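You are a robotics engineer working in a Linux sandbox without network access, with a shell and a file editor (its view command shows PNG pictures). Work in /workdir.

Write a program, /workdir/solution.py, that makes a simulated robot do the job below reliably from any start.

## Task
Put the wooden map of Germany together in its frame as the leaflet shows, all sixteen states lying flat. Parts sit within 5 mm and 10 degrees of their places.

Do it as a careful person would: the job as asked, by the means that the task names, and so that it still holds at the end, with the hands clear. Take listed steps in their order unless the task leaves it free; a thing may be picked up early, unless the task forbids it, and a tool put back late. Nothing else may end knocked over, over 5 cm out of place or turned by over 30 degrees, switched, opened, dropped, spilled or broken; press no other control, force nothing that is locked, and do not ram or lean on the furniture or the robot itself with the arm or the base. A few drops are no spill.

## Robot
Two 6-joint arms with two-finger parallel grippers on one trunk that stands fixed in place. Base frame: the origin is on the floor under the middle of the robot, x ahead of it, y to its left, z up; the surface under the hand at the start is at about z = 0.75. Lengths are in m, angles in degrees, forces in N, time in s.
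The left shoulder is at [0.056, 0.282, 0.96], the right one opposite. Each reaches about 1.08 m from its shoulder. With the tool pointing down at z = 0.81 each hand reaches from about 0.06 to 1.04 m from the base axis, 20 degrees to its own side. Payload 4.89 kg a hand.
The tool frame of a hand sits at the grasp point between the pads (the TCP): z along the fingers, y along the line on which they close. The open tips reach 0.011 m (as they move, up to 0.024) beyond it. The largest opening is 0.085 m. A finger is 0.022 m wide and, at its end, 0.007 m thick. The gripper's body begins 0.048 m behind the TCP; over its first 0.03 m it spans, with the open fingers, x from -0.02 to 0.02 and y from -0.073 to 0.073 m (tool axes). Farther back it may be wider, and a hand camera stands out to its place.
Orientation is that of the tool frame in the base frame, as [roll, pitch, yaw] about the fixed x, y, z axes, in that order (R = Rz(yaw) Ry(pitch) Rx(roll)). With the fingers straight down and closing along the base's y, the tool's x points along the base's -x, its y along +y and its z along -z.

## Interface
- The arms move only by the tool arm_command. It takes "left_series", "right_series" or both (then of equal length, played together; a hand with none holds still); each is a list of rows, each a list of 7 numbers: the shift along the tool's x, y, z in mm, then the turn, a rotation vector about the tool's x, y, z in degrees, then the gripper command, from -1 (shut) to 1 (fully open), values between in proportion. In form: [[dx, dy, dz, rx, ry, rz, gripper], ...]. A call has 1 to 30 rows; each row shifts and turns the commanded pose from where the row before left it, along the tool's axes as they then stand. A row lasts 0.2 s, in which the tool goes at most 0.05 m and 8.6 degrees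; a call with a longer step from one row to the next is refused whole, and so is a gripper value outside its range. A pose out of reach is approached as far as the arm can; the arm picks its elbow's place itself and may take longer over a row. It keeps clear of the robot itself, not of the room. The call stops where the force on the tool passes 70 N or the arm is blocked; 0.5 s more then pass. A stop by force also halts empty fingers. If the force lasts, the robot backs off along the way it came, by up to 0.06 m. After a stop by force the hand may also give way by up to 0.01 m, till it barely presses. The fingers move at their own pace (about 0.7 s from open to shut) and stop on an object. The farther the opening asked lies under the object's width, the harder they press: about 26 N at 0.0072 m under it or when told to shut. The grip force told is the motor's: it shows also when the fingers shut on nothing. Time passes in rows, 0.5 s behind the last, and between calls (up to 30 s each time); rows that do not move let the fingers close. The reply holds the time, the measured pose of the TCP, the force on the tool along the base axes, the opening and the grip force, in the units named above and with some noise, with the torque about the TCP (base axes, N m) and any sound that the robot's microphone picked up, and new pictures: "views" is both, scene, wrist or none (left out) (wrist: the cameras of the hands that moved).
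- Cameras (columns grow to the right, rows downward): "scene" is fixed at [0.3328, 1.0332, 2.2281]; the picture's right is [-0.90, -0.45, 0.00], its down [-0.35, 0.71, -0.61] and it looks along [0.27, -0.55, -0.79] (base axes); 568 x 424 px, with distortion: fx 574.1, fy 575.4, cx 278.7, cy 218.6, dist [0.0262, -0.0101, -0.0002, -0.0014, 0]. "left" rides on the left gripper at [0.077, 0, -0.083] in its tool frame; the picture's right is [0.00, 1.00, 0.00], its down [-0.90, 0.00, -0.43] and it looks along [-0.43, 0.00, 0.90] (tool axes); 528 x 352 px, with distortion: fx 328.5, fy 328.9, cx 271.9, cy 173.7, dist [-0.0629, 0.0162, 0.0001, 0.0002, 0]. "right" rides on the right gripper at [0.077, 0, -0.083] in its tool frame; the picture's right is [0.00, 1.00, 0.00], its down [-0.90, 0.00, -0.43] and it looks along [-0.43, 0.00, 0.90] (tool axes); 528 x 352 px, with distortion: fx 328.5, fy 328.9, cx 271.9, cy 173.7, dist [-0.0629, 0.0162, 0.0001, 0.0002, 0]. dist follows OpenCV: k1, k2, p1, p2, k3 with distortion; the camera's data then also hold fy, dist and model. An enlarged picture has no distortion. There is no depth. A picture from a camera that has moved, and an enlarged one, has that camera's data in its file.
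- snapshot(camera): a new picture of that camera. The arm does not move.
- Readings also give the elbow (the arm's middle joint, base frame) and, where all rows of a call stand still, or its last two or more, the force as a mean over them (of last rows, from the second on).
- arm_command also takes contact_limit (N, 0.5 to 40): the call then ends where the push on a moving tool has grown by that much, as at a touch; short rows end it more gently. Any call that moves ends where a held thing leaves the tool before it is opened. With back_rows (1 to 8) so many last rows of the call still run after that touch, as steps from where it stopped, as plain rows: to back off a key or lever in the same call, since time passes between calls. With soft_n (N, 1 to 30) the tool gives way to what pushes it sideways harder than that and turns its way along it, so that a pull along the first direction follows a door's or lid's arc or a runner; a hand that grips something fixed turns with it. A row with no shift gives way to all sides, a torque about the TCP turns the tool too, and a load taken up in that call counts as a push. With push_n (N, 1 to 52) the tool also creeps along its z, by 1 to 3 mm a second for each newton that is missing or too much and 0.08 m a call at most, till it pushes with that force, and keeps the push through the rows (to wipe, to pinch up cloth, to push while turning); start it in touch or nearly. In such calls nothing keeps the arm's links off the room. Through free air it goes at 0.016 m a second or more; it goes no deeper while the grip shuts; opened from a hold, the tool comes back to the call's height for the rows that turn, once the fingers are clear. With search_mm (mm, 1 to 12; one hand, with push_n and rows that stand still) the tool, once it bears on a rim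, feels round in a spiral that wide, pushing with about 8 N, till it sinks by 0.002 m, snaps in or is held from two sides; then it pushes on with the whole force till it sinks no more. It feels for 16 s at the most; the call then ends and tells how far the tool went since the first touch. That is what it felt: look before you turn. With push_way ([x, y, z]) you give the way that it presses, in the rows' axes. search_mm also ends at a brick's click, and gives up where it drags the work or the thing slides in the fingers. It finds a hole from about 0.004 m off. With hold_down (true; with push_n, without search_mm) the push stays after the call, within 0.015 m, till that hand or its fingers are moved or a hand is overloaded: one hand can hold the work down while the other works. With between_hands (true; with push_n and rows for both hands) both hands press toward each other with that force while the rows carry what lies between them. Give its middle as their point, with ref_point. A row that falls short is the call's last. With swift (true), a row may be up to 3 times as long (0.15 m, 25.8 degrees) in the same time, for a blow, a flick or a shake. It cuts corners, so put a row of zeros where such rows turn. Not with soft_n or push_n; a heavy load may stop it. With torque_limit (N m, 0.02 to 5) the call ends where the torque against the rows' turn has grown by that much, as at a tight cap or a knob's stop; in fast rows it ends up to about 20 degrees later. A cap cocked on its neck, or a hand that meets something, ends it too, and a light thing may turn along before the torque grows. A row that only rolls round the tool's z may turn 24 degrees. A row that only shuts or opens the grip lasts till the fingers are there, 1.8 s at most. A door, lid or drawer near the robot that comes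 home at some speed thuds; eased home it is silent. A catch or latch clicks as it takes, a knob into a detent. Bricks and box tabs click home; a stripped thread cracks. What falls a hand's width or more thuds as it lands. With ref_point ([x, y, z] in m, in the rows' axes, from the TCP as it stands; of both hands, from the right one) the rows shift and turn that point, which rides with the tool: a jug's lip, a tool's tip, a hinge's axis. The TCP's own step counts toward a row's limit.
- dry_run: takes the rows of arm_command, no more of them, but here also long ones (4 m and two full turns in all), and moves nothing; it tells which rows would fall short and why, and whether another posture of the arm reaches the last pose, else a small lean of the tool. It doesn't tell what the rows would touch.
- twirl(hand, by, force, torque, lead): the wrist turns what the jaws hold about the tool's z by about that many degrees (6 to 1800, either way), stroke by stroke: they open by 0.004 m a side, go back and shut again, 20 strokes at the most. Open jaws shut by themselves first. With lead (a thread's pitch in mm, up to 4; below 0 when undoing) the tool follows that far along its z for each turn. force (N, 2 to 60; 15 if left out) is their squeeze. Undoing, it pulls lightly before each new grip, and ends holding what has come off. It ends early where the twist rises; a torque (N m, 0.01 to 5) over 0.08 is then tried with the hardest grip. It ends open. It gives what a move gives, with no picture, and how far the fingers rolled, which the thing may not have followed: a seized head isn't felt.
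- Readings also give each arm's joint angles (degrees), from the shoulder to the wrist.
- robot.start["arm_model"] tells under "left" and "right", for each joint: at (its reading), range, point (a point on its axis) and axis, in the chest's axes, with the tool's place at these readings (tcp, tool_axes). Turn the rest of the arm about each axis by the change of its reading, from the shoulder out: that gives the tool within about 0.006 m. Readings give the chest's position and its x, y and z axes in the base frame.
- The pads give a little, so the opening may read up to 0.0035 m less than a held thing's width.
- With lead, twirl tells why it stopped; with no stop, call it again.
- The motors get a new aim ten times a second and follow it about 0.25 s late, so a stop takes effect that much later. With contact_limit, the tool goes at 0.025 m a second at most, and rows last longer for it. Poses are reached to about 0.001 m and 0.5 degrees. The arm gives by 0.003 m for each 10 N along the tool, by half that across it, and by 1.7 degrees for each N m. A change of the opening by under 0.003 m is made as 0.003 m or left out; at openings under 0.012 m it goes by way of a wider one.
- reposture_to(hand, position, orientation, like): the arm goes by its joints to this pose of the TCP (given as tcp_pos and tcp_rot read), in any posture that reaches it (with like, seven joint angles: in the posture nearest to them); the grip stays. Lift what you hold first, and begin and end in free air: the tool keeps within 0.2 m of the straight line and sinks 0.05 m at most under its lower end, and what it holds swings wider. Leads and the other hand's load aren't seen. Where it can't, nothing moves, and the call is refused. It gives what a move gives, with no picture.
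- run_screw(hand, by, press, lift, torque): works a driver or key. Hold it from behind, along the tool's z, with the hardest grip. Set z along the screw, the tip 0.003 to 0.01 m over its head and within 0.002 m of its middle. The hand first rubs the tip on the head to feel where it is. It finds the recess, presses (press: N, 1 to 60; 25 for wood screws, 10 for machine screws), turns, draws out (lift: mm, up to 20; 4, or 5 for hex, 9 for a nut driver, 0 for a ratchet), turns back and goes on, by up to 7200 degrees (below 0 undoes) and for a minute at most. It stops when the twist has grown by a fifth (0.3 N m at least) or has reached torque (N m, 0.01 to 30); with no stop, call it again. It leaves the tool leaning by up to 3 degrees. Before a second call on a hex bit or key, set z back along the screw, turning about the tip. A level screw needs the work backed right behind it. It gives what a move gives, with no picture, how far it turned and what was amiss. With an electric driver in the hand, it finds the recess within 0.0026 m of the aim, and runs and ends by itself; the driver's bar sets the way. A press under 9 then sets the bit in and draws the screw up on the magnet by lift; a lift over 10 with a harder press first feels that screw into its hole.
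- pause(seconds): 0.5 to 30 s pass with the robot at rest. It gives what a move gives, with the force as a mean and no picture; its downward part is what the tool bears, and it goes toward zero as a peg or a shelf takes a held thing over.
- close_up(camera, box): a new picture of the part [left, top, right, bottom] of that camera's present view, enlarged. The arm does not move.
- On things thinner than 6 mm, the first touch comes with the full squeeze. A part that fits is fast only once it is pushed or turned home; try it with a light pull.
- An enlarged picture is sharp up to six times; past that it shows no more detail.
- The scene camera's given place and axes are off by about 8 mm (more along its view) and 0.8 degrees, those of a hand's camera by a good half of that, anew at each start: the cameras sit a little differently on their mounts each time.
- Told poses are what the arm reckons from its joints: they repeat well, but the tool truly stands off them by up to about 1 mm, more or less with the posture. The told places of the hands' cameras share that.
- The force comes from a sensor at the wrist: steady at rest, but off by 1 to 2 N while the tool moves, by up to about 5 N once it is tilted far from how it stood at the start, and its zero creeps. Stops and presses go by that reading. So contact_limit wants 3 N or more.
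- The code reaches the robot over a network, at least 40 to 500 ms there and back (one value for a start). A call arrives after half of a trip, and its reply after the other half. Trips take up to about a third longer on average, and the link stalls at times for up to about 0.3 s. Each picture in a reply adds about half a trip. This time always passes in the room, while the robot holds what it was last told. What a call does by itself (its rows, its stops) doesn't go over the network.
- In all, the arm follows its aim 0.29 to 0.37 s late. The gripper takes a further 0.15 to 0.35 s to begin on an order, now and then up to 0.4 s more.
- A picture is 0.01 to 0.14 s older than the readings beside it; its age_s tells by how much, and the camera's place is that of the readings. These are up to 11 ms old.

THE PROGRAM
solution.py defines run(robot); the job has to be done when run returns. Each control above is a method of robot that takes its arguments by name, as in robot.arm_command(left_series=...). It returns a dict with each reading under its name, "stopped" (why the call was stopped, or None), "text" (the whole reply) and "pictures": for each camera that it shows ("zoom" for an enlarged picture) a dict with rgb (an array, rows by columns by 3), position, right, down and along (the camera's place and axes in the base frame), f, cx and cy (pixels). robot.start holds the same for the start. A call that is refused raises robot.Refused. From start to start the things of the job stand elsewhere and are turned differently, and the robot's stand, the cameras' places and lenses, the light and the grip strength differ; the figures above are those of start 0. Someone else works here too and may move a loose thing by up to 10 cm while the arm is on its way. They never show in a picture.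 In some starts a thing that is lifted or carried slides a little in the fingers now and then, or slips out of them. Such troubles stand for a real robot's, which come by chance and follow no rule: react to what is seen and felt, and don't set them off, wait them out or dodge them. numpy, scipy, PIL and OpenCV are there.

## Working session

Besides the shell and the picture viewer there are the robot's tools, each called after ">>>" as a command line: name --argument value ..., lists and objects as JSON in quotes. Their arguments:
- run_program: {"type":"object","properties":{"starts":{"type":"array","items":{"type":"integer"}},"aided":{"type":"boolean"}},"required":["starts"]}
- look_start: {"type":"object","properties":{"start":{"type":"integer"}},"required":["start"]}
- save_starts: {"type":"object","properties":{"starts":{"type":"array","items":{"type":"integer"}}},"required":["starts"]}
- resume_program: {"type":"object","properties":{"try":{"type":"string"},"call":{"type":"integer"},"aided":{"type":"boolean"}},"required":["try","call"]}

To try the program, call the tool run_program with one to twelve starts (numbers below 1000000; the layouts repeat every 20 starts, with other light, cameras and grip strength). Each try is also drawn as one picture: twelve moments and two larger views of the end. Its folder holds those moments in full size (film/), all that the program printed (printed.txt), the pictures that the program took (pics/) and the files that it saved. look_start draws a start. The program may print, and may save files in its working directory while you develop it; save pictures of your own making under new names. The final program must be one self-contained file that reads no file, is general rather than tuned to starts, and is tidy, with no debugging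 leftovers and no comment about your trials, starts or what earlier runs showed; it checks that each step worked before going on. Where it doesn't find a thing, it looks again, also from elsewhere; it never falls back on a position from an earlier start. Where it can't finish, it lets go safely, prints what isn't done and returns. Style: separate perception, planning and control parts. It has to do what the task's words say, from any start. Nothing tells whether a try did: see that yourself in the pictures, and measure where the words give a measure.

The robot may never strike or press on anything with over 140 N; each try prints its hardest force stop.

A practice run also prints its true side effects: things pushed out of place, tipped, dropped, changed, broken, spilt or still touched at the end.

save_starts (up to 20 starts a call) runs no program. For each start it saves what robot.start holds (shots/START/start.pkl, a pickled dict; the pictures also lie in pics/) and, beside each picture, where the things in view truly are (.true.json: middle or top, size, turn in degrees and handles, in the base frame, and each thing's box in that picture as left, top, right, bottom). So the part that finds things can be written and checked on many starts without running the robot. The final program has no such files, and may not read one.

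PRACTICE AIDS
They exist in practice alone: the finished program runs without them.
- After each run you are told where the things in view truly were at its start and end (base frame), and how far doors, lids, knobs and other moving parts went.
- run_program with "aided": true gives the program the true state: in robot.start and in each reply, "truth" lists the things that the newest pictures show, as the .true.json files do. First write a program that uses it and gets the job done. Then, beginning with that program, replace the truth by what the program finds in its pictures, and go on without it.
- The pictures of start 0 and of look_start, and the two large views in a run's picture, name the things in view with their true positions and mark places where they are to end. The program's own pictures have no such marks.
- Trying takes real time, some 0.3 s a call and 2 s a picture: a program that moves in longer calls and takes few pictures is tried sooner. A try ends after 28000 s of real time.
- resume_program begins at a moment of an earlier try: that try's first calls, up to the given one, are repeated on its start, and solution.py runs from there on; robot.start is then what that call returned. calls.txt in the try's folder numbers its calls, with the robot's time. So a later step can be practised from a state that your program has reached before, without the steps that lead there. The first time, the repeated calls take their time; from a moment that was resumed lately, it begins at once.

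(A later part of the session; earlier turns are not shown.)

>>> run_program --starts '[300,302,305,309,310,311,314,316,317,318,319,332]'

```text
start 300: the program ran to its end; ended at 872 s after 428 calls; force stops 0; side effects: none; picture: runs/019_start300/film.png
truly, at the start (base frame, m): map frame middle [0.77, 0.052, 0.757], turned -90.0 degrees; bavaria piece middle [0.68, 0.297, 0.766], turned -20.0 degrees; lower saxony piece middle [0.674, -0.173, 0.766], turned -157.0 degrees; north rhine-westphalia piece middle [0.876, -0.332, 0.766], turned -88.0 degrees; baden-wuerttemberg piece middle [0.898, 0.292, 0.766], turned -158.0 degrees; brandenburg piece middle [0.671, 0.438, 0.766], turned -152.0 degrees; mecklenburg piece middle [0.654, -0.329, 0.766], turned -95.0 degrees; saxony-anhalt piece middle [0.881, -0.189, 0.766], turned -150.0 degrees; hesse piece middle [0.877, 0.448, 0.766], turned -40.0 degrees; rhineland-palatinate piece middle [0.773, 0.444, 0.766], turned -30.0 degrees; saxony piece middle [0.715, -0.337, 0.766], turned -99.0 degrees; thuringia piece middle [0.832, -0.248, 0.766], turned -105.0 degrees; schleswig-holstein piece middle [0.85, 0.372, 0.766], turned -112.0 degrees; saarland piece middle [0.788, 0.338, 0.766], turned -70.0 degrees; hamburg peg middle [0.903, -0.254, 0.766], turned -149.0 degrees; bremen peg middle [0.784, -0.308, 0.766], turned 88.0 degrees
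truly, at the end (base frame, m): map frame middle [0.77, 0.052, 0.757], turned -90.0 degrees; bavaria piece middle [0.684, 0.028, 0.77], turned -90.0 degrees; lower saxony piece middle [0.831, 0.085, 0.77], turned -90.0 degrees; north rhine-westphalia piece middle [0.783, 0.122, 0.77], turned -90.0 degrees; baden-wuerttemberg piece middle [0.674, 0.088, 0.77], turned -90.0 degrees; brandenburg piece middle [0.822, -0.012, 0.77], turned -90.0 degrees; mecklenburg piece middle [0.879, 0.001, 0.77], turned -90.0 degrees; saxony-anhalt piece middle [0.806, 0.018, 0.77], turned -90.0 degrees; hesse piece middle [0.748, 0.088, 0.77], turned -90.0 degrees; rhineland-palatinate piece middle [0.725, 0.131, 0.77], turned -90.0 degrees; saxony piece middle [0.763, -0.023, 0.77], turned -90.0 degrees; thuringia piece middle [0.764, 0.033, 0.77], turned -90.0 degrees; schleswig-holstein piece middle [0.89, 0.068, 0.77], turned -90.0 degrees; saarland piece middle [0.701, 0.141, 0.77], turned -90.0 degrees; hamburg peg middle [0.866, 0.064, 0.77], turned -115.0 degrees; bremen peg middle [0.848, 0.093, 0.77], turned 118.0 degrees
Rhineland-Palatinate: it does not go in
All sixteen states lie in the frame.
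robot time 872, real 1507, cpu 58, pictures 125

start 302: the program ran to its end; ended at 830 s after 421 calls; force stops 0; side effects: none; picture: runs/019_start302/film.png
truly, at the start (base frame, m): map frame middle [0.783, 0.012, 0.757], turned -91.0 degrees; bavaria piece middle [0.671, 0.268, 0.766], turned -25.0 degrees; lower saxony piece middle [0.674, -0.223, 0.766], turned -157.0 degrees; north rhine-westphalia piece middle [0.876, -0.382, 0.766], turned -88.0 degrees; baden-wuerttemberg piece middle [0.887, 0.245, 0.766], turned -162.0 degrees; brandenburg piece middle [0.673, 0.41, 0.766], turned -157.0 degrees; mecklenburg piece middle [0.654, -0.379, 0.766], turned -95.0 degrees; saxony-anhalt piece middle [1.029, -0.178, 0.762], turned 83.0 degrees; hesse piece middle [0.879, 0.403, 0.766], turned -45.0 degrees; rhineland-palatinate piece middle [0.775, 0.407, 0.766], turned -35.0 degrees; saxony piece middle [0.715, -0.387, 0.766], turned -99.0 degrees; thuringia piece middle [0.832, -0.298, 0.766], turned -105.0 degrees; schleswig-holstein piece middle [0.846, 0.329, 0.766], turned -117.0 degrees; saarland piece middle [0.782, 0.3, 0.766], turned -75.0 degrees; hamburg peg middle [0.902, -0.304, 0.766], turned -149.0 degrees; bremen peg middle [0.762, -0.284, 0.766], turned -108.0 degrees
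truly, at the end (base frame, m): map frame middle [0.783, 0.012, 0.757], turned -91.0 degrees; bavaria piece middle [0.696, -0.01, 0.77], turned -91.0 degrees; lower saxony piece middle [0.844, 0.043, 0.77], turned -91.0 degrees; north rhine-westphalia piece middle [0.797, 0.081, 0.77], turned -92.0 degrees; baden-wuerttemberg piece middle [0.688, 0.05, 0.77], turned -91.0 degrees; brandenburg piece middle [0.834, -0.052, 0.77], turned -91.0 degrees; mecklenburg piece middle [0.892, -0.041, 0.77], turned -91.0 degrees; saxony-anhalt piece middle [0.818, -0.023, 0.77], turned -91.0 degrees; hesse piece middle [0.761, 0.048, 0.77], turned -91.0 degrees; rhineland-palatinate piece middle [0.739, 0.092, 0.77], turned -91.0 degrees; saxony piece middle [0.774, -0.063, 0.77], turned -91.0 degrees; thuringia piece middle [0.776, -0.007, 0.77], turned -91.0 degrees; schleswig-holstein piece middle [0.904, 0.025, 0.77], turned -91.0 degrees; saarland piece middle [0.717, 0.103, 0.77], turned -91.0 degrees; hamburg peg middle [0.878, 0.021, 0.77], turned -130.0 degrees; bremen peg middle [0.862, 0.05, 0.771], turned -72.0 degrees
Saarland: the fingers missed the knob
All sixteen states lie in the frame.
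robot time 830, real 1425, cpu 51, pictures 127

start 305: the program ran to its end; ended at 855 s after 391 calls; force stops 0; side effects: none; picture: runs/019_start305/film.png
truly, at the start (base frame, m): map frame middle [0.702, 0.05, 0.757], turned -86.0 degrees; bavaria piece middle [0.622, 0.306, 0.766], turned -23.0 degrees; lower saxony piece middle [0.622, -0.175, 0.766], turned 165.0 degrees; north rhine-westphalia piece middle [0.826, -0.332, 0.766], turned -88.0 degrees; baden-wuerttemberg piece middle [0.839, 0.291, 0.766], turned -160.0 degrees; brandenburg piece middle [0.62, 0.448, 0.766], turned -155.0 degrees; mecklenburg piece middle [0.604, -0.329, 0.766], turned -95.0 degrees; saxony-anhalt piece middle [0.966, -0.173, 0.762], turned 174.0 degrees; hesse piece middle [0.842, 0.531, 0.762], turned -18.0 degrees; rhineland-palatinate piece middle [0.722, 0.449, 0.766], turned -33.0 degrees; saxony piece middle [0.665, -0.337, 0.766], turned -99.0 degrees; thuringia piece middle [0.782, -0.248, 0.766], turned -105.0 degrees; schleswig-holstein piece middle [0.795, 0.373, 0.766], turned -114.0 degrees; saarland piece middle [0.732, 0.342, 0.766], turned -73.0 degrees; hamburg peg middle [0.725, -0.276, 0.766], turned -9.0 degrees; bremen peg middle [0.675, -0.263, 0.766], turned 3.0 degrees
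truly, at the end (base frame, m): map frame middle [0.702, 0.05, 0.757], turned -86.0 degrees; bavaria piece middle [0.618, 0.021, 0.77], turned -86.0 degrees; lower saxony piece middle [0.761, 0.087, 0.77], turned -86.0 degrees; north rhine-westphalia piece middle [0.71, 0.121, 0.77], turned -86.0 degrees; baden-wuerttemberg piece middle [0.604, 0.079, 0.77], turned -86.0 degrees; brandenburg piece middle [0.76, -0.01, 0.77], turned -86.0 degrees; mecklenburg piece middle [0.816, 0.007, 0.77], turned -86.0 degrees; saxony-anhalt piece middle [0.741, 0.017, 0.77], turned -85.0 degrees; hesse piece middle [0.678, 0.085, 0.77], turned -86.0 degrees; rhineland-palatinate piece middle [0.651, 0.126, 0.77], turned -87.0 degrees; saxony piece middle [0.701, -0.026, 0.77], turned -86.0 degrees; thuringia piece middle [0.698, 0.03, 0.77], turned -87.0 degrees; schleswig-holstein piece middle [0.821, 0.074, 0.77], turned -86.0 degrees; saarland piece middle [0.628, 0.134, 0.77], turned -86.0 degrees; hamburg peg middle [0.797, 0.068, 0.77], turned 25.0 degrees; bremen peg middle [0.777, 0.095, 0.77], turned 38.0 degrees
All sixteen states lie in the frame.
robot time 855, real 1493, cpu 48, pictures 121

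start 309: the program ran to its end; ended at 735 s after 411 calls; force stops 0; side effects: none; picture: runs/019_start309/film.png
truly, at the start (base frame, m): map frame middle [0.766, -0.098, 0.757], turned -87.0 degrees; bavaria piece middle [0.676, 0.154, 0.766], turned -21.0 degrees; lower saxony piece middle [0.674, -0.323, 0.766], turned -157.0 degrees; north rhine-westphalia piece middle [0.877, -0.482, 0.766], turned -88.0 degrees; baden-wuerttemberg piece middle [0.893, 0.143, 0.766], turned -159.0 degrees; brandenburg piece middle [0.671, 0.295, 0.766], turned -154.0 degrees; mecklenburg piece middle [0.654, -0.478, 0.766], turned -95.0 degrees; saxony-anhalt piece middle [1.014, -0.338, 0.762], turned 95.0 degrees; hesse piece middle [0.881, 0.414, 0.762], turned -89.0 degrees; rhineland-palatinate piece middle [0.773, 0.298, 0.766], turned -32.0 degrees; saxony piece middle [0.691, -0.593, 0.762], turned -65.0 degrees; thuringia piece middle [0.87, -0.375, 0.766], turned 102.0 degrees; schleswig-holstein piece middle [0.848, 0.224, 0.766], turned -113.0 degrees; saarland piece middle [0.785, 0.192, 0.766], turned -72.0 degrees; hamburg peg middle [0.734, -0.461, 0.766], turned 24.0 degrees; bremen peg middle [0.784, -0.48, 0.766], turned 64.0 degrees
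truly, at the end (base frame, m): map frame middle [0.766, -0.098, 0.757], turned -87.0 degrees; bavaria piece middle [0.681, -0.127, 0.77], turned -87.0 degrees; lower saxony piece middle [0.825, -0.062, 0.77], turned -87.0 degrees; north rhine-westphalia piece middle [0.774, -0.028, 0.77], turned -87.0 degrees; baden-wuerttemberg piece middle [0.668, -0.068, 0.77], turned -87.0 degrees; brandenburg piece middle [0.822, -0.159, 0.77], turned -86.0 degrees; mecklenburg piece middle [0.879, -0.142, 0.77], turned -86.0 degrees; saxony-anhalt piece middle [0.803, -0.131, 0.77], turned -87.0 degrees; hesse piece middle [0.742, -0.064, 0.77], turned -87.0 degrees; rhineland-palatinate piece middle [0.716, -0.022, 0.77], turned -87.0 degrees; saxony piece middle [0.763, -0.174, 0.77], turned -87.0 degrees; thuringia piece middle [0.761, -0.118, 0.77], turned -87.0 degrees; schleswig-holstein piece middle [0.884, -0.075, 0.77], turned -87.0 degrees; saarland piece middle [0.693, -0.013, 0.77], turned -86.0 degrees; hamburg peg middle [0.86, -0.081, 0.77], turned 57.0 degrees; bremen peg middle [0.842, -0.053, 0.77], turned 98.0 degrees
Lower Saxony: the fingers missed the knob
All sixteen states lie in the frame.
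robot time 735, real 1338, cpu 53, pictures 125

start 310: the program ran to its end; ended at 704 s after 379 calls; force stops 0; side effects: none; picture: runs/019_start310/film.png
truly, at the start (base frame, m): map frame middle [0.762, -0.047, 0.757], turned -88.0 degrees; bavaria piece middle [0.676, 0.204, 0.766], turned -21.0 degrees; lower saxony piece middle [0.674, -0.273, 0.766], turned -157.0 degrees; north rhine-westphalia piece middle [0.837, -0.455, 0.766], turned -14.0 degrees; baden-wuerttemberg piece middle [0.893, 0.193, 0.766], turned -159.0 degrees; brandenburg piece middle [0.671, 0.345, 0.766], turned -154.0 degrees; mecklenburg piece middle [0.654, -0.428, 0.766], turned -95.0 degrees; saxony-anhalt piece middle [1.022, -0.412, 0.762], turned -17.0 degrees; hesse piece middle [0.886, 0.462, 0.762], turned -113.0 degrees; rhineland-palatinate piece middle [0.773, 0.348, 0.766], turned -32.0 degrees; saxony piece middle [0.64, -0.54, 0.762], turned -176.0 degrees; thuringia piece middle [0.838, -0.339, 0.766], turned 167.0 degrees; schleswig-holstein piece middle [0.848, 0.274, 0.766], turned -113.0 degrees; saarland piece middle [0.785, 0.242, 0.766], turned -72.0 degrees; hamburg peg middle [0.903, -0.354, 0.766], turned -149.0 degrees; bremen peg middle [0.762, -0.334, 0.766], turned -108.0 degrees
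truly, at the end (base frame, m): map frame middle [0.762, -0.047, 0.757], turned -88.0 degrees; bavaria piece middle [0.676, -0.073, 0.77], turned -88.0 degrees; lower saxony piece middle [0.821, -0.012, 0.77], turned -89.0 degrees; north rhine-westphalia piece middle [0.771, 0.023, 0.77], turned -88.0 degrees; baden-wuerttemberg piece middle [0.665, -0.014, 0.77], turned -88.0 degrees; brandenburg piece middle [0.815, -0.11, 0.77], turned -88.0 degrees; mecklenburg piece middle [0.872, -0.095, 0.77], turned -88.0 degrees; saxony-anhalt piece middle [0.797, -0.079, 0.77], turned -89.0 degrees; hesse piece middle [0.738, -0.012, 0.77], turned -88.0 degrees; rhineland-palatinate piece middle [0.713, 0.03, 0.77], turned -89.0 degrees; saxony piece middle [0.756, -0.122, 0.77], turned -88.0 degrees; thuringia piece middle [0.755, -0.067, 0.77], turned -89.0 degrees; schleswig-holstein piece middle [0.881, -0.028, 0.77], turned -88.0 degrees; saarland piece middle [0.69, 0.041, 0.77], turned -89.0 degrees; hamburg peg middle [0.856, -0.033, 0.77], turned -118.0 degrees; bremen peg middle [0.839, -0.004, 0.77], turned -78.0 degrees
All sixteen states lie in the frame.
robot time 703, real 1280, cpu 45, pictures 119

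start 311: the program ran to its end; ended at 752 s after 383 calls; force stops 0; side effects: none; picture: runs/019_start311/film.png
truly, at the start (base frame, m): map frame middle [0.725, -0.053, 0.757], turned -88.0 degrees; bavaria piece middle [0.626, 0.204, 0.766], turned -21.0 degrees; lower saxony piece middle [0.624, -0.273, 0.766], turned -157.0 degrees; north rhine-westphalia piece middle [0.827, -0.432, 0.766], turned -88.0 degrees; baden-wuerttemberg piece middle [0.843, 0.193, 0.766], turned -159.0 degrees; brandenburg piece middle [0.621, 0.345, 0.766], turned -154.0 degrees; mecklenburg piece middle [0.604, -0.428, 0.766], turned -95.0 degrees; saxony-anhalt piece middle [0.973, -0.26, 0.762], turned 119.0 degrees; hesse piece middle [0.826, 0.35, 0.766], turned -42.0 degrees; rhineland-palatinate piece middle [0.723, 0.348, 0.766], turned -32.0 degrees; saxony piece middle [0.665, -0.437, 0.766], turned -99.0 degrees; thuringia piece middle [0.812, -0.322, 0.766], turned 34.0 degrees; schleswig-holstein piece middle [0.798, 0.274, 0.766], turned -113.0 degrees; saarland piece middle [0.735, 0.242, 0.766], turned -72.0 degrees; hamburg peg middle [0.734, -0.443, 0.766], turned -35.0 degrees; bremen peg middle [0.712, -0.334, 0.766], turned -108.0 degrees
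truly, at the end (base frame, m): map frame middle [0.725, -0.053, 0.757], turned -88.0 degrees; bavaria piece middle [0.639, -0.078, 0.77], turned -88.0 degrees; lower saxony piece middle [0.785, -0.018, 0.77], turned -89.0 degrees; north rhine-westphalia piece middle [0.735, 0.018, 0.77], turned -89.0 degrees; baden-wuerttemberg piece middle [0.628, -0.019, 0.77], turned -88.0 degrees; brandenburg piece middle [0.779, -0.115, 0.77], turned -89.0 degrees; mecklenburg piece middle [0.836, -0.101, 0.77], turned -88.0 degrees; saxony-anhalt piece middle [0.762, -0.086, 0.77], turned -89.0 degrees; hesse piece middle [0.701, -0.017, 0.77], turned -89.0 degrees; rhineland-palatinate piece middle [0.677, 0.025, 0.77], turned -88.0 degrees; saxony piece middle [0.72, -0.128, 0.77], turned -89.0 degrees; thuringia piece middle [0.719, -0.072, 0.77], turned -89.0 degrees; schleswig-holstein piece middle [0.844, -0.033, 0.77], turned -88.0 degrees; saarland piece middle [0.654, 0.035, 0.77], turned -89.0 degrees; hamburg peg middle [0.82, -0.038, 0.77], turned -33.0 degrees; bremen peg middle [0.802, -0.011, 0.77], turned -77.0 degrees
All sixteen states lie in the frame.
robot time 752, real 1374, cpu 45, pictures 117

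start 314: the program ran to its end; ended at 780 s after 417 calls; force stops 0; side effects: none; picture: runs/019_start314/film.png
truly, at the start (base frame, m): map frame middle [0.662, -0.005, 0.757], turned -93.0 degrees; bavaria piece middle [0.576, 0.253, 0.766], turned -21.0 degrees; lower saxony piece middle [0.575, -0.259, 0.766], turned -1.0 degrees; north rhine-westphalia piece middle [0.776, -0.382, 0.766], turned -88.0 degrees; baden-wuerttemberg piece middle [0.794, 0.243, 0.766], turned -159.0 degrees; brandenburg piece middle [0.571, 0.395, 0.766], turned -154.0 degrees; mecklenburg piece middle [0.554, -0.379, 0.766], turned -95.0 degrees; saxony-anhalt piece middle [0.917, -0.305, 0.762], turned -132.0 degrees; hesse piece middle [0.776, 0.399, 0.766], turned -42.0 degrees; rhineland-palatinate piece middle [0.673, 0.398, 0.766], turned -32.0 degrees; saxony piece middle [0.615, -0.387, 0.766], turned -99.0 degrees; thuringia piece middle [0.732, -0.298, 0.766], turned -105.0 degrees; schleswig-holstein piece middle [0.748, 0.324, 0.766], turned -113.0 degrees; saarland piece middle [0.685, 0.291, 0.766], turned -72.0 degrees; hamburg peg middle [0.682, -0.379, 0.766], turned -101.0 degrees; bremen peg middle [0.662, -0.284, 0.766], turned -108.0 degrees
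truly, at the end (base frame, m): map frame middle [0.662, -0.005, 0.757], turned -93.0 degrees; bavaria piece middle [0.575, -0.025, 0.77], turned -93.0 degrees; lower saxony piece middle [0.724, 0.024, 0.77], turned -93.0 degrees; north rhine-westphalia piece middle [0.677, 0.064, 0.77], turned -93.0 degrees; baden-wuerttemberg piece middle [0.568, 0.035, 0.77], turned -93.0 degrees; brandenburg piece middle [0.711, -0.073, 0.77], turned -93.0 degrees; mecklenburg piece middle [0.768, -0.062, 0.77], turned -93.0 degrees; saxony-anhalt piece middle [0.695, -0.042, 0.77], turned -92.0 degrees; hesse piece middle [0.641, 0.032, 0.77], turned -94.0 degrees; rhineland-palatinate piece middle [0.621, 0.076, 0.77], turned -94.0 degrees; saxony piece middle [0.652, -0.08, 0.77], turned -93.0 degrees; thuringia piece middle [0.654, -0.025, 0.77], turned -93.0 degrees; schleswig-holstein piece middle [0.783, 0.004, 0.77], turned -93.0 degrees; saarland piece middle [0.599, 0.087, 0.77], turned -93.0 degrees; hamburg peg middle [0.758, 0.001, 0.77], turned -72.0 degrees; bremen peg middle [0.742, 0.031, 0.77], turned -81.0 degrees
North Rhine-Westphalia: stopped in row 6 (right hand): the held thing left the tool; the commanded pose is now the measured one
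North Rhine-Westphalia: the fingers missed the knob
Schleswig-Holstein: stopped in row 10 (left hand): the held thing left the tool; the commanded pose is now the measured one
All sixteen states lie in the frame.
robot time 780, real 1346, cpu 46, pictures 123

start 316: the program ran to its end; ended at 740 s after 395 calls; force stops 0; side effects: none; picture: runs/019_start316/film.png
truly, at the start (base frame, m): map frame middle [0.702, 0.009, 0.757], turned -92.0 degrees; bavaria piece middle [0.626, 0.254, 0.766], turned -21.0 degrees; lower saxony piece middle [0.635, -0.23, 0.766], turned 89.0 degrees; north rhine-westphalia piece middle [0.827, -0.382, 0.766], turned -88.0 degrees; baden-wuerttemberg piece middle [0.843, 0.243, 0.766], turned -159.0 degrees; brandenburg piece middle [0.621, 0.395, 0.766], turned -154.0 degrees; mecklenburg piece middle [0.604, -0.378, 0.766], turned -95.0 degrees; saxony-anhalt piece middle [0.996, -0.397, 0.762], turned 62.0 degrees; hesse piece middle [0.826, 0.4, 0.766], turned -42.0 degrees; rhineland-palatinate piece middle [0.723, 0.398, 0.766], turned -32.0 degrees; saxony piece middle [0.665, -0.387, 0.766], turned -99.0 degrees; thuringia piece middle [0.782, -0.298, 0.766], turned -105.0 degrees; schleswig-holstein piece middle [0.798, 0.324, 0.766], turned -113.0 degrees; saarland piece middle [0.735, 0.292, 0.766], turned -72.0 degrees; hamburg peg middle [0.853, -0.304, 0.766], turned -149.0 degrees; bremen peg middle [0.712, -0.284, 0.766], turned -108.0 degrees
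truly, at the end (base frame, m): map frame middle [0.702, 0.009, 0.757], turned -92.0 degrees; bavaria piece middle [0.616, -0.011, 0.77], turned -92.0 degrees; lower saxony piece middle [0.764, 0.04, 0.77], turned -93.0 degrees; north rhine-westphalia piece middle [0.717, 0.079, 0.77], turned -92.0 degrees; baden-wuerttemberg piece middle [0.609, 0.049, 0.77], turned -92.0 degrees; brandenburg piece middle [0.752, -0.057, 0.77], turned -92.0 degrees; mecklenburg piece middle [0.809, -0.045, 0.77], turned -92.0 degrees; saxony-anhalt piece middle [0.736, -0.026, 0.77], turned -92.0 degrees; hesse piece middle [0.682, 0.046, 0.77], turned -92.0 degrees; rhineland-palatinate piece middle [0.66, 0.09, 0.77], turned -93.0 degrees; thuringia piece middle [0.696, -0.01, 0.77], turned -92.0 degrees; schleswig-holstein piece middle [0.822, 0.021, 0.77], turned -92.0 degrees; saarland piece middle [0.637, 0.101, 0.77], turned -93.0 degrees; hamburg peg middle [0.797, 0.017, 0.77], turned -116.0 degrees; bremen peg middle [0.782, 0.046, 0.77], turned -74.0 degrees; berlin peg middle [0.754, -0.067, 0.77], turned -74.0 degrees
All sixteen states lie in the frame.
robot time 740, real 1314, cpu 48, pictures 122

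start 317: the program ran to its end; ended at 688 s after 388 calls; force stops 0; side effects: none; picture: runs/019_start317/film.png
truly, at the start (base frame, m): map frame middle [0.718, 0.103, 0.757], turned -93.0 degrees; bavaria piece middle [0.626, 0.353, 0.766], turned -21.0 degrees; lower saxony piece middle [0.602, -0.134, 0.766], turned 121.0 degrees; north rhine-westphalia piece middle [0.824, -0.28, 0.766], turned -89.0 degrees; baden-wuerttemberg piece middle [0.844, 0.343, 0.766], turned -159.0 degrees; brandenburg piece middle [0.621, 0.494, 0.766], turned -154.0 degrees; mecklenburg piece middle [0.602, -0.273, 0.766], turned -97.0 degrees; saxony-anhalt piece middle [0.948, -0.127, 0.762], turned -151.0 degrees; hesse piece middle [0.843, 0.605, 0.762], turned 87.0 degrees; rhineland-palatinate piece middle [0.723, 0.498, 0.766], turned -32.0 degrees; saxony piece middle [0.663, -0.282, 0.766], turned -100.0 degrees; thuringia piece middle [0.781, -0.195, 0.766], turned -106.0 degrees; schleswig-holstein piece middle [0.798, 0.424, 0.766], turned -113.0 degrees; saarland piece middle [0.735, 0.391, 0.766], turned -72.0 degrees; hamburg peg middle [0.759, -0.258, 0.766], turned -90.0 degrees; bremen peg middle [0.698, -0.209, 0.766], turned 110.0 degrees
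truly, at the end (base frame, m): map frame middle [0.718, 0.103, 0.757], turned -93.0 degrees; bavaria piece middle [0.63, 0.084, 0.77], turned -93.0 degrees; lower saxony piece middle [0.78, 0.132, 0.77], turned -93.0 degrees; north rhine-westphalia piece middle [0.734, 0.172, 0.77], turned -93.0 degrees; baden-wuerttemberg piece middle [0.624, 0.144, 0.77], turned -93.0 degrees; brandenburg piece middle [0.768, 0.036, 0.77], turned -93.0 degrees; mecklenburg piece middle [0.825, 0.046, 0.77], turned -93.0 degrees; saxony-anhalt piece middle [0.752, 0.066, 0.77], turned -93.0 degrees; hesse piece middle [0.698, 0.14, 0.77], turned -93.0 degrees; rhineland-palatinate piece middle [0.677, 0.184, 0.77], turned -93.0 degrees; saxony piece middle [0.707, 0.029, 0.77], turned -93.0 degrees; thuringia piece middle [0.711, 0.084, 0.77], turned -94.0 degrees; schleswig-holstein piece middle [0.839, 0.112, 0.77], turned -93.0 degrees; saarland piece middle [0.655, 0.195, 0.77], turned -93.0 degrees; hamburg peg middle [0.814, 0.11, 0.77], turned -60.0 degrees; bremen peg middle [0.798, 0.139, 0.77], turned 142.0 degrees
All sixteen states lie in the frame.
robot time 688, real 1211, cpu 50, pictures 124

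start 318: the program ran to its end; ended at 754 s after 391 calls; force stops 0; side effects: none; picture: runs/019_start318/film.png
truly, at the start (base frame, m): map frame middle [0.598, 0.007, 0.757], turned -93.0 degrees; bavaria piece middle [0.526, 0.254, 0.766], turned -21.0 degrees; lower saxony piece middle [0.524, -0.223, 0.766], turned -157.0 degrees; north rhine-westphalia piece middle [0.727, -0.382, 0.766], turned -88.0 degrees; baden-wuerttemberg piece middle [0.743, 0.243, 0.766], turned -159.0 degrees; brandenburg piece middle [0.521, 0.395, 0.766], turned -154.0 degrees; mecklenburg piece middle [0.504, -0.378, 0.766], turned -95.0 degrees; saxony-anhalt piece middle [0.865, -0.292, 0.762], turned 130.0 degrees; hesse piece middle [0.743, 0.504, 0.762], turned 127.0 degrees; rhineland-palatinate piece middle [0.623, 0.398, 0.766], turned -32.0 degrees; saxony piece middle [0.565, -0.387, 0.766], turned -99.0 degrees; thuringia piece middle [0.682, -0.298, 0.766], turned -105.0 degrees; schleswig-holstein piece middle [0.698, 0.324, 0.766], turned -113.0 degrees; saarland piece middle [0.635, 0.292, 0.766], turned -72.0 degrees; hamburg peg middle [0.753, -0.304, 0.766], turned -149.0 degrees; bremen peg middle [0.623, -0.412, 0.766], turned 177.0 degrees
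truly, at the end (base frame, m): map frame middle [0.598, 0.007, 0.757], turned -93.0 degrees; bavaria piece middle [0.51, -0.014, 0.77], turned -93.0 degrees; lower saxony piece middle [0.66, 0.037, 0.77], turned -92.0 degrees; baden-wuerttemberg piece middle [0.503, 0.046, 0.77], turned -92.0 degrees; brandenburg piece middle [0.648, -0.06, 0.77], turned -92.0 degrees; mecklenburg piece middle [0.705, -0.049, 0.77], turned -93.0 degrees; saxony-anhalt piece middle [0.632, -0.03, 0.77], turned -92.0 degrees; hesse piece middle [0.577, 0.043, 0.77], turned -93.0 degrees; rhineland-palatinate piece middle [0.556, 0.087, 0.77], turned -92.0 degrees; schleswig-holstein piece middle [0.718, 0.017, 0.77], turned -92.0 degrees; saarland piece middle [0.533, 0.097, 0.77], turned -94.0 degrees; hamburg peg middle [0.694, 0.014, 0.77], turned -117.0 degrees; bremen peg middle [0.678, 0.044, 0.77], turned -152.0 degrees; berlin peg middle [0.65, -0.07, 0.77], turned -76.0 degrees; white map tray middle [0.618, -0.302, 0.754], turned -90.0 degrees; grey map tray middle [0.618, 0.302, 0.754], turned -90.0 degrees
Mecklenburg: it is not where it was
All sixteen states lie in the frame.
robot time 754, real 1339, cpu 49, pictures 118

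start 319: the program ran to its end; ended at 911 s after 401 calls; force stops 0; side effects: none; picture: runs/019_start319/film.png
truly, at the start (base frame, m): map frame middle [0.694, -0.057, 0.757], turned -88.0 degrees; bavaria piece middle [0.619, 0.2, 0.766], turned -19.0 degrees; lower saxony piece middle [0.625, -0.292, 0.766], turned -103.0 degrees; north rhine-westphalia piece middle [0.826, -0.432, 0.766], turned -88.0 degrees; baden-wuerttemberg piece middle [0.836, 0.199, 0.766], turned -157.0 degrees; brandenburg piece middle [0.607, 0.341, 0.766], turned -151.0 degrees; mecklenburg piece middle [0.604, -0.429, 0.766], turned -95.0 degrees; saxony-anhalt piece middle [0.946, -0.382, 0.762], turned 173.0 degrees; hesse piece middle [0.812, 0.355, 0.766], turned -39.0 degrees; rhineland-palatinate piece middle [0.709, 0.349, 0.766], turned -29.0 degrees; saxony piece middle [0.665, -0.437, 0.766], turned -99.0 degrees; thuringia piece middle [0.782, -0.348, 0.766], turned -105.0 degrees; schleswig-holstein piece middle [0.787, 0.278, 0.766], turned -111.0 degrees; saarland piece middle [0.726, 0.243, 0.766], turned -69.0 degrees; hamburg peg middle [0.852, -0.354, 0.766], turned -149.0 degrees; bremen peg middle [0.744, -0.438, 0.766], turned -163.0 degrees
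truly, at the end (base frame, m): map frame middle [0.694, -0.057, 0.757], turned -88.0 degrees; bavaria piece middle [0.609, -0.084, 0.77], turned -88.0 degrees; lower saxony piece middle [0.755, -0.022, 0.77], turned -88.0 degrees; north rhine-westphalia piece middle [0.704, 0.013, 0.77], turned -88.0 degrees; baden-wuerttemberg piece middle [0.597, -0.025, 0.77], turned -88.0 degrees; brandenburg piece middle [0.749, -0.119, 0.77], turned -88.0 degrees; mecklenburg piece middle [0.806, -0.103, 0.77], turned -88.0 degrees; saxony-anhalt piece middle [0.732, -0.09, 0.77], turned -88.0 degrees; hesse piece middle [0.671, -0.022, 0.77], turned -88.0 degrees; rhineland-palatinate piece middle [0.646, 0.02, 0.77], turned -88.0 degrees; saxony piece middle [0.69, -0.132, 0.77], turned -88.0 degrees; thuringia piece middle [0.689, -0.077, 0.77], turned -88.0 degrees; schleswig-holstein piece middle [0.815, -0.037, 0.77], turned -88.0 degrees; saarland piece middle [0.623, 0.029, 0.77], turned -88.0 degrees; hamburg peg middle [0.79, -0.042, 0.77], turned -125.0 degrees; bremen peg middle [0.772, -0.014, 0.77], turned -130.0 degrees
All sixteen states lie in the frame.
robot time 911, real 1552, cpu 50, pictures 127

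start 332: the program ran to its end; ended at 708 s after 390 calls; force stops 0; side effects: none; picture: runs/019_start332/film.png
truly, at the start (base frame, m): map frame middle [0.742, 0.004, 0.757], turned -90.0 degrees; bavaria piece middle [0.676, 0.253, 0.766], turned -21.0 degrees; lower saxony piece middle [0.674, -0.223, 0.766], turned -157.0 degrees; north rhine-westphalia piece middle [0.876, -0.382, 0.766], turned -88.0 degrees; baden-wuerttemberg piece middle [0.894, 0.242, 0.766], turned -159.0 degrees; brandenburg piece middle [0.671, 0.394, 0.766], turned -154.0 degrees; mecklenburg piece middle [0.654, -0.379, 0.766], turned -95.0 degrees; saxony-anhalt piece middle [1.014, -0.215, 0.762], turned 151.0 degrees; hesse piece middle [0.876, 0.399, 0.766], turned -42.0 degrees; rhineland-palatinate piece middle [0.773, 0.398, 0.766], turned -32.0 degrees; saxony piece middle [0.715, -0.387, 0.766], turned -99.0 degrees; thuringia piece middle [0.832, -0.298, 0.766], turned -105.0 degrees; schleswig-holstein piece middle [0.848, 0.324, 0.766], turned -113.0 degrees; saarland piece middle [0.785, 0.291, 0.766], turned -72.0 degrees; hamburg peg middle [0.776, -0.407, 0.766], turned -93.0 degrees; bremen peg middle [0.762, -0.284, 0.766], turned -108.0 degrees
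truly, at the end (base frame, m): map frame middle [0.742, 0.004, 0.757], turned -90.0 degrees; bavaria piece middle [0.656, -0.02, 0.77], turned -90.0 degrees; lower saxony piece middle [0.803, 0.036, 0.77], turned -90.0 degrees; north rhine-westphalia piece middle [0.755, 0.073, 0.77], turned -91.0 degrees; baden-wuerttemberg piece middle [0.646, 0.04, 0.77], turned -90.0 degrees; brandenburg piece middle [0.794, -0.061, 0.77], turned -90.0 degrees; mecklenburg piece middle [0.852, -0.047, 0.77], turned -90.0 degrees; saxony-anhalt piece middle [0.778, -0.031, 0.77], turned -90.0 degrees; hesse piece middle [0.72, 0.04, 0.77], turned -90.0 degrees; rhineland-palatinate piece middle [0.696, 0.083, 0.77], turned -90.0 degrees; saxony piece middle [0.735, -0.071, 0.77], turned -91.0 degrees; thuringia piece middle [0.736, -0.015, 0.77], turned -90.0 degrees; schleswig-holstein piece middle [0.862, 0.019, 0.77], turned -90.0 degrees; saarland piece middle [0.674, 0.093, 0.77], turned -90.0 degrees; hamburg peg middle [0.838, 0.015, 0.77], turned -64.0 degrees; bremen peg middle [0.821, 0.044, 0.77], turned -79.0 degrees
North Rhine-Westphalia: it is not where it was
All sixteen states lie in the frame.
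robot time 708, real 1305, cpu 47, pictures 123
```

```bash
cd /workdir; ls runs/019_start302 runs/019_start302/film; cat ins.py | head -30; grep -n "check v" runs/019_start302/dev.txt | tail -8 | cut -c1-150; grep -n "sink" runs/019_start302/dev.txt | tail -14 | cut -c1-150
```

```text
runs/019_start302:
calls.txt
dev.txt
film
film.png
log.pkl
pics
printed.txt
solution.py

runs/019_start302/film:
00_0s.png
01_42s.png
02_72s.png
03_113s.png
04_143s.png
05_206s.png
06_260s.png
07_365s.png
08_452s.png
09_626s.png
10_739s.png
11_830s.png
import sys,re,glob
for f in sorted(glob.glob(f'runs/{sys.argv[1]}*/dev.txt')):
    print(f); name=''; al=None
    L=open(f).read().split('\n'); out=[]
    for l in L:
        if l.startswith('=='): name=l[3:11]; tilt=re.search(r'tilt (-?\d+)',l).group(1); out.append(f"\n {name:8} t{tilt:>2}"); al=None; ck=0
        if 'align miss' in l:
            al=1; rot=eval(re.search(r'rot (\[.*?\])',l).group(1)); m=eval(re.search(r'miss (\[.*?\])',l).group(1)); out.append(f" | m{(m[0]**2+m[1]**2)**.5:.1f} r{(rot[0]**2+rot[1]**2)**.5:.1f}")
        elif 'sink' in l and al==1:
            al=2; left=float(re.search(r'left (-?[\d.]+)',l).group(1))-3; out.append(f" LEFT {left:.1f}")
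        elif 'sink' in l and al==2:
            left+=eval(re.search(r'went (\[.*?\])',l).group(1))[2]; out.append(f" > {left:.1f}")
        elif '] check' in l:
            ck+=1; out.append((' => ' if ck==1 else '\n   recheck '+l.split()[3])+l.split('sup')[1].replace(', ',','))
        elif '!!' in l: out.append(' !!'+l.strip()[2:50])
    t=''.join(out)
    if len(sys.argv)>2: t='\n'.join(x for x in t.split('\n') if re.search(sys.argv[2],x))
    print(t)
225:  [135] check v110 Saarland sup 0.99/407 off [-0.2, 0.1, 0.3, -0.1, 0.7, 0.3]
228:  [137] check v114 Rhineland- sup 0.85/122 off [-0.7, -0.5, 2.7, -0.9, 2.9, 0.8]
231:  [139] check v115 Berlin sup 1.00/166 off [-1.0, 0.7, 1.0, 1.1, 0.2, 0.0]
233:  [141] check v115 Berlin sup 1.00/335 off [-0.9, 0.9, 0.7, 1.5, 0.1, -0.1]
236:  [143] check v119 Bremen sup 0.74/167 off [0.2, 0.2, 0.0, -0.0, 0.3, 0.0]
238:  [145] check v119 Bremen sup 0.73/331 off [0.2, -0.1, 0.5, -0.2, 0.3, -0.0]
241:  [147] check v123 Hamburg sup 0.93/167 off [-0.2, -0.6, 0.1, -0.3, -0.2, -0.0]
243:  [149] check v123 Hamburg sup 0.94/334 off [-0.2, -0.5, 0.1, -0.3, -0.2, -0.0]
142:      sink 20.0 went [0.1, -0.2, -20.3] left -0.3 F [0.8, -0.4, 0.6] op 26.0
148:      sink 12.9 went [0.1, -0.1, -9.5] left 3.4 F [0.0, -0.5, 1.1] op 11.6
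153:      sink 20.0 went [0.4, -0.1, -20.0] left 0.0 F [-0.2, -0.3, -0.8] op 26.4
159:      sink 12.2 went [-0.5, 0.2, -8.7] left 3.5 F [-0.7, 0.6, 0.0] op 12.0
164:      sink 20.0 went [0.1, -0.1, -19.7] left 0.3 F [-0.8, -0.2, -0.2] op 26.4
170:      sink 12.5 went [0.1, 0.2, -10.1] left 2.4 F [-0.9, 0.3, -0.4] op 12.0
175:      sink 20.0 went [0.2, -0.1, -20.4] left -0.4 F [0.7, 0.6, 1.0] op 26.4
181:      sink 13.3 went [-0.1, 0.0, -4.1] left 9.2 F [-0.2, -0.5, 0.9] op 12.0
182:      sink 12.4 went [0.3, -0.3, -5.6] left 6.8 F [-3.0, 1.2, 11.5] op 12.0
187:      sink 20.0 went [-0.1, 0.0, -19.9] left 0.1 F [0.2, 0.0, -0.7] op 26.4
193:      sink 12.3 went [0.1, 0.2, -4.0] left 8.3 F [-0.6, -0.4, -0.1] op 12.0
194:      sink 12.4 went [0.0, -0.1, -4.8] left 7.6 F [-0.7, -0.3, 9.7] op 12.0
199:      sink 20.0 went [0.2, 0.1, -19.8] left 0.2 F [-0.1, 0.0, -0.8] op 25.6
205:      sink 13.3 went [-0.1, 0.8, -10.8] left 2.5 F [-0.8, -0.5, 2.0] op 12.0
```

```bash
cd /workdir; awk '/== Rhineland/{f=1} /== Hesse/{if(f) n++} f&&n<1' runs/019_start300/dev.txt | cut -c1-170 | head -50; echo; grep -n -B6 -A10 "missed the knob" runs/019_start302/dev.txt runs/019_start309/dev.txt runs/019_start314/dev.txt | cut -d- -f2- | cut -c1-170
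```

```text
== Rhineland-Palatinate left cost 1.2 tilt -0 heading 90->30 direct True t=420.2 cpu=24
  [70] lying v59 Rhineland- sup 0.99/144 cred 0.99 at [774.9, 452.1, 753.3] -30.3 lean 0.0 moved [0.1, 0.1, -0.2]
      sink 20.0 went [-0.4, -0.2, -20.3] left -0.3 F [0.0, -0.3, 1.1] op 26.4
  [71] held v60 Rhineland- sup 0.81/123 slid [-1.54, -1.22, 0.26] [0.0, -1.1, 1.5] off [0.5, 1.6, 38.0, 1.1, 0.6, -1.5]
     [72] register v60 frame 1.00/106 [0.1, -0.1, 0.1, 0.0, -0.1, 0.0] nb 1.0 1.0 0.8 1.0 0.7 1.0 1.0 1.0
  [73] held v61 Rhineland- sup 0.74/121 slid [1.45, -0.01, -2.59] [-0.0, -1.6, 0.2] off [1.0, -1.2, 12.4, 1.3, 0.9, -0.3]
     [74] register v61 frame 1.00/52 [-0.1, -0.0, -0.1, -0.0, -0.0, 0.0] nb 1.0 1.0 1.0 1.0 1.0 0.8
      align miss [-0.17, -0.03, -0.47] rot [0.2, -0.6, -0.1] aim [0.5, 0.1, 0.5]
      sink 12.5 went [0.4, -0.2, -6.6] left 5.9 F [0.7, 0.0, 1.7] op 12.0
  [75] held v62 Rhineland- sup 0.75/112 slid [0.21, 0.26, -0.27] [-0.0, -0.6, -0.1] off [0.0, -0.4, 10.2, 0.4, 0.4, -0.2]
     [76] register v62 frame 1.00/64 [-0.2, 0.0, -0.1, 0.0, 0.1, -0.0] nb 1.0 1.0 1.0 1.0 1.0 0.9
      align miss [-0.05, -0.15, 0.09] rot [0.9, -0.9, -0.1] aim [0.5, 0.6, -0.1]
      sink 13.1 went [-0.1, 0.0, -7.2] left 5.9 F [0.4, -0.1, 0.5] op 12.0
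  [77] held v63 Rhineland- sup 0.75/111 slid [-0.31, -0.05, 0.03] [-0.0, -0.2, -0.2] off [0.3, -0.3, 10.3, 0.4, 0.2, 0.0]
     [78] register v63 frame 1.00/66 [0.1, 0.1, 0.0, 0.0, 0.0, 0.0] nb 1.0 1.0 1.0 1.0 1.0 0.9
      align miss [-0.02, 0.01, 0.13] rot [-1.2, -0.6, 0.0] aim [0.6, 0.3, -0.1]
      sink 13.1 went [0.3, -0.6, -6.5] left 6.6 F [0.7, -0.2, 1.0] op 12.0
  [79] held v64 Rhineland- sup 0.75/120 slid [0.99, -0.28, -0.6] [0.0, 1.4, -0.3] off [1.0, -0.5, 10.6, -1.1, -0.7, 0.3]
     [80] register v64 frame 1.00/67 [0.1, -0.1, 0.1, 0.1, 0.0, -0.0] nb 1.0 1.0 1.0 1.0 1.0 0.9
      align miss [0.18, -0.11, 0.22] rot [-0.1, -0.0, -0.2] aim [-0.2, 0.0, -0.2]
      sink 13.2 went [-0.3, -0.9, -7.2] left 6.0 F [0.0, 0.4, 1.2] op 12.0
  [81] held v65 Rhineland- sup 0.76/111 slid [-0.62, 0.36, 0.33] [-0.0, -1.5, 0.2] off [-0.1, 0.6, 9.7, 1.3, 0.7, -0.4]
     [82] register v65 frame 1.00/67 [-0.2, 0.0, -0.3, -0.1, -0.1, -0.0] nb 1.0 1.0 1.0 1.0 1.0 0.9
      align miss [0.22, 0.12, -0.3] rot [0.0, 0.2, 0.0] aim [-0.1, 0.6, 0.3]
      sink 12.7 went [-0.1, -0.3, -1.5] left 11.2 F [0.0, -0.3, 1.3] op 12.0
  !! insert: it does not go in t=492.5
      sink 56.1 went [0.1, 0.4, -43.3] left 12.8 F [1.0, -0.2, 2.1] op 12.0
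  set down, hand at [774.0, 452.0, 835.0] v66 t=508.3
  [83] lying v67 Rhineland- sup 1.00/153 cred 1.00 at [775.8, 452.3, 753.5] -31.6 lean 0.1 moved [-0.3, 0.0, 0.8]
spot Rhineland-Palatinate at [774.0, 452.0, 750.0] -> True last v67 t=514.9 cpu=36
== Rhineland-Palatinate left cost 1.3 tilt -0 heading 28->-30 direct True t=514.9 cpu=36
  [84] lying v68 Rhineland- sup 1.00/153 cred 1.00 at [775.6, 452.3, 753.5] -31.5 lean 0.1 moved [-0.2, 0.0, 0.1]
      sink 20.0 went [-0.1, -0.2, -20.5] left -0.5 F [0.5, 0.2, 0.8] op 26.4
  [85] held v69 Rhineland- sup 0.90/155 slid [-1.02, 0.24, 0.49] [-0.1, -0.1, 0.1] off [0.5, 0.9, 37.8, -0.0, -0.1, 0.1]
     [86] register v69 frame 0.99/130 [-0.1, -0.2, 0.0, -0.2, 0.0, -0.0] nb 1.0 0.9 1.0 0.9
  [87] held v70 Rhineland- sup 0.90/155 slid [0.11, -0.07, -0.29] [-0.0, -0.2, -0.1] off [-0.2, 0.1, 10.4, 0.3, -0.2, 0.1]
     [88] register v70 frame 1.00/151 [0.0, -0.0, 0.2, 0.0, -0.1, -0.1] nb 0.9 1.0 0.8
      align miss [-0.06, 0.16, -0.75] rot [-0.1, -0.3, -0.2] aim [0.3, -0.2, 0.8]
      sink 12.3 went [0.6, -0.5, -9.4] left 2.9 F [0.2, 0.2, 1.0] op 12.0
     [89] register v71 frame 1.00/131 [-0.2, -0.1, 0.0, 0.1, 0.1, 0.1] nb 1.0 0.9 0.9 1.0 1.0
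  [90] check v71 Rhineland- sup 0.92/138 off [-0.3, -0.6, 1.1, -2.0, 0.3, -0.3]

108-      sink 12.9 went [0.7, -0.1, -9.8] left 3.1 F [0.4, 0.0, 1.3] op 12.0
109-     [62] register v56 frame 0.99/183 [-0.0, 0.1, 0.2, 0.0, 0.1, 0.0] nb 1.0 1.0 0.9 1.0
110-  [63] check v56 Baden-Wuer sup 1.00/177 off [-0.3, 0.1, 0.2, 0.2, 0.4, 0.4]
111-== Saarland left cost 2.6 tilt -0 heading 75->59 direct True t=411.9 cpu=23
112-  [64] lying v57 Saarland sup 1.00/96 cred 1.00 at [782.9, 298.3, 753.9] -75.5 lean 0.0 moved [-0.2, -0.1, -0.1]
113-      sink 20.0 went [0.0, 0.2, -20.1] left -0.1 F [0.3, -0.7, 1.5] op 26.4
runs/019_start302/dev.txt:114:  !! take: the fingers missed the knob t=423.4
115-  set down, hand at [783.0, 298.0, 837.0] v58 t=427.3
116-  [65] lying v59 Saarland sup 0.96/126 cred 0.96 at [696.0, 335.8, 753.9] -82.1 lean 0.1 moved [-0.0, -0.0, 0.2]
117-spot Saarland at [783.0, 298.0, 750.0] -> True last v59 t=433.3 cpu=24
118-== Saarland left cost 2.6 tilt -0 heading -62->-71 direct True t=433.3 cpu=24
119-  [66] lying v60 Saarland sup 0.88/103 cred 0.88 at [695.8, 336.2, 753.9] -82.1 lean 0.0 moved [-0.2, 0.4, -0.0]
120-      sink 20.0 went [0.4, 0.1, -20.3] left -0.3 F [1.0, -0.3, 0.5] op 26.0
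121-  [67] held v61 Saarland sup 0.83/109 slid [-0.1, 0.51, 0.05] [-0.0, -0.4, 0.1] off [0.6, 0.6, 38.4, 0.1, -0.2, 0.2]
122-     [68] register v61 frame 1.00/361 [-0.1, -0.0, 0.0, 0.1, -0.1, -0.0] nb 0.9 1.0 0.8 1.0
123-  [69] held v63 Saarland sup 0.90/100 slid [-0.37, 0.11, -0.13] [-0.0, 0.1, 0.0] off [0.4, 0.7, 10.4, -0.0, -0.0, 0.2]
124-     [70] register v63 frame 1.00/266 [-0.0, -0.0, 0.1, 0.1, 0.1, 0.0] nb 0.9 1.0
-
57-      sink 13.4 went [-0.1, 0.7, -8.7] left 4.7 F [-0.6, 0.3, -0.3] op 11.6
58-     [28] register v38 frame 0.98/660 [-0.1, -0.1, 0.3, 0.0, 0.0, -0.0] nb 1.0
59-  [29] check v38 Brandenbur sup 0.96/219 off [0.1, 0.3, -0.3, 0.2, -0.2, 0.4]
60-== Lower Saxony right cost 1.4 tilt -0 heading -107->-37 direct True t=218.1 cpu=20
61-  [30] lying v39 Lower Saxo sup 0.96/273 cred 0.96 at [652.8, -326.0, 754.5] -157.0 lean 0.2 moved [-0.0, -0.1, 0.2]
62-      sink 20.0 went [-0.1, -1.3, -20.2] left -0.2 F [-0.1, -0.5, 0.1] op 25.5
runs/019_start309/dev.txt:63:  !! take: the fingers missed the knob t=234.4
64-  set down, hand at [653.0, -326.0, 838.0] v40 t=238.0
65-  [31] lying v41 Lower Saxo sup 0.99/164 cred 0.99 at [728.8, -346.7, 754.4] -163.8 lean 0.1 moved [-0.4, 0.1, 0.6]
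66-spot Lower Saxony at [653.0, -327.0, 750.0] -> True last v41 t=244.4 cpu=20
67-== Lower Saxony right cost 1.9 tilt -0 heading 26->103 direct True t=244.4 cpu=20
68-  [32] lying v42 Lower Saxo sup 0.97/214 cred 0.97 at [729.0, -346.7, 754.7] -163.7 lean 0.1 moved [0.2, -0.0, 0.3]
69-      sink 20.0 went [0.0, 0.2, -20.4] left -0.4 F [0.4, -0.5, -0.3] op 26.1
70-  [33] held v43 Lower Saxo sup 0.96/203 slid [0.3, -0.65, 0.09] [-0.0, 0.1, -0.5] off [-0.3, 0.2, 37.3, 0.0, -0.1, 0.4]
71-     [34] register v43 frame 0.99/355 [-0.0, 0.3, -0.1, -0.0, 0.0, -0.0] nb 1.0 1.0
72-  [35] held v44 Lower Saxo sup 1.00/203 slid [-0.07, 0.03, -0.01] [0.1, 0.1, -0.0] off [-0.0, -0.7, 9.7, 0.1, -0.2, -0.0]
73-     [36] register v44 frame 1.00/295 [-0.1, -0.1, -0.2, 0.0, -0.0, 0.0] nb 1.0 1.0
-
17-  set down, hand at [784.0, -382.0, 878.0] v18 t=85.9
18-  [5] lying v19 North Rhin sup 1.00/187 cred 1.00 at [786.8, -381.8, 753.9] -93.2 lean 0.0 moved [-0.0, -0.1, -0.0]
19-spot North Rhine-Westphalia at [784.0, -382.0, 750.0] -> True last v19 t=90.7 cpu=13
20-== North Rhine-Westphalia right cost 1.3 tilt -0 heading -43->-43 direct True t=90.7 cpu=13
21-  [6] lying v20 North Rhin sup 0.91/172 cred 0.91 at [786.7, -381.7, 754.1] -93.2 lean 0.1 moved [-0.1, 0.1, 0.2]
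22-      sink 20.0 went [0.1, -0.1, -20.4] left -0.4 F [0.0, 0.5, 0.4] op 26.1
runs/019_start314/dev.txt:23:  !! take: the fingers missed the knob t=101.1
24-  set down, hand at [786.0, -382.0, 836.0] v21 t=104.9
25-  [7] lying v22 North Rhin sup 0.99/182 cred 0.99 at [791.3, -351.7, 753.9] -93.0 lean 0.1 moved [-0.0, -0.0, -0.1]
26-spot North Rhine-Westphalia at [786.0, -382.0, 750.0] -> True last v22 t=109.8 cpu=13
27-== Saxony-Anhalt right cost 1.4 tilt -0 heading 49->87 direct True t=109.8 cpu=14
28-  [8] lying v23 Saxony-Anh sup 0.97/153 cred 0.97 at [913.4, -296.8, 750.1] -131.5 lean 0.1 moved [1.0, 0.5, -0.8]
29-      sink 20.0 went [0.0, 0.1, -19.9] left 0.1 F [0.1, 0.4, 0.3] op 26.1
30-  [9] held v24 Saxony-Anh sup 0.99/147 slid [-0.25, -0.17, 0.13] [0.1, 0.0, 0.2] off [0.2, -0.4, 37.9, 0.3, -0.0, -0.1]
31-     [10] register v24 frame 0.98/561 [0.1, 0.2, -0.1, -0.0, -0.1, -0.0] nb 
32-  [11] held v25 Saxony-Anh sup 0.95/146 slid [-0.14, 0.26, -0.21] [0.1, -0.1, 0.0] off [-0.2, -0.9, 10.0, -0.1, 0.1, -0.2]
33-     [12] register v25 frame 0.99/417 [-0.3, -0.2, 0.2, -0.0, 0.1, 0.0] nb 
```

```bash
cd /workdir; ls runs/019_start302/pics | head -5; ls runs/019_start302/pics | wc -l; cat mv.py; python3 mv.py 2 019_start302:120 019_start302:122 019_start305:118 019_start302:114
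```

```text
000_left.json
000_left.png
000_right.json
000_right.png
000_scene.json
260
import sys; sys.path.insert(0,'dev')
from dbg import *
# mv.py cols run:view ...
S=load(None); Rs={}; ims=[]
for a in sys.argv[2:]:
    run,v=a.split(':')
    if run not in Rs: Rs[run]=Run(S,run)
    ims.append(label(Rs[run].view(int(v)).rgb.astype('u1').copy(),a))
mont(ims,int(sys.argv[1]),'v/a.png')
```

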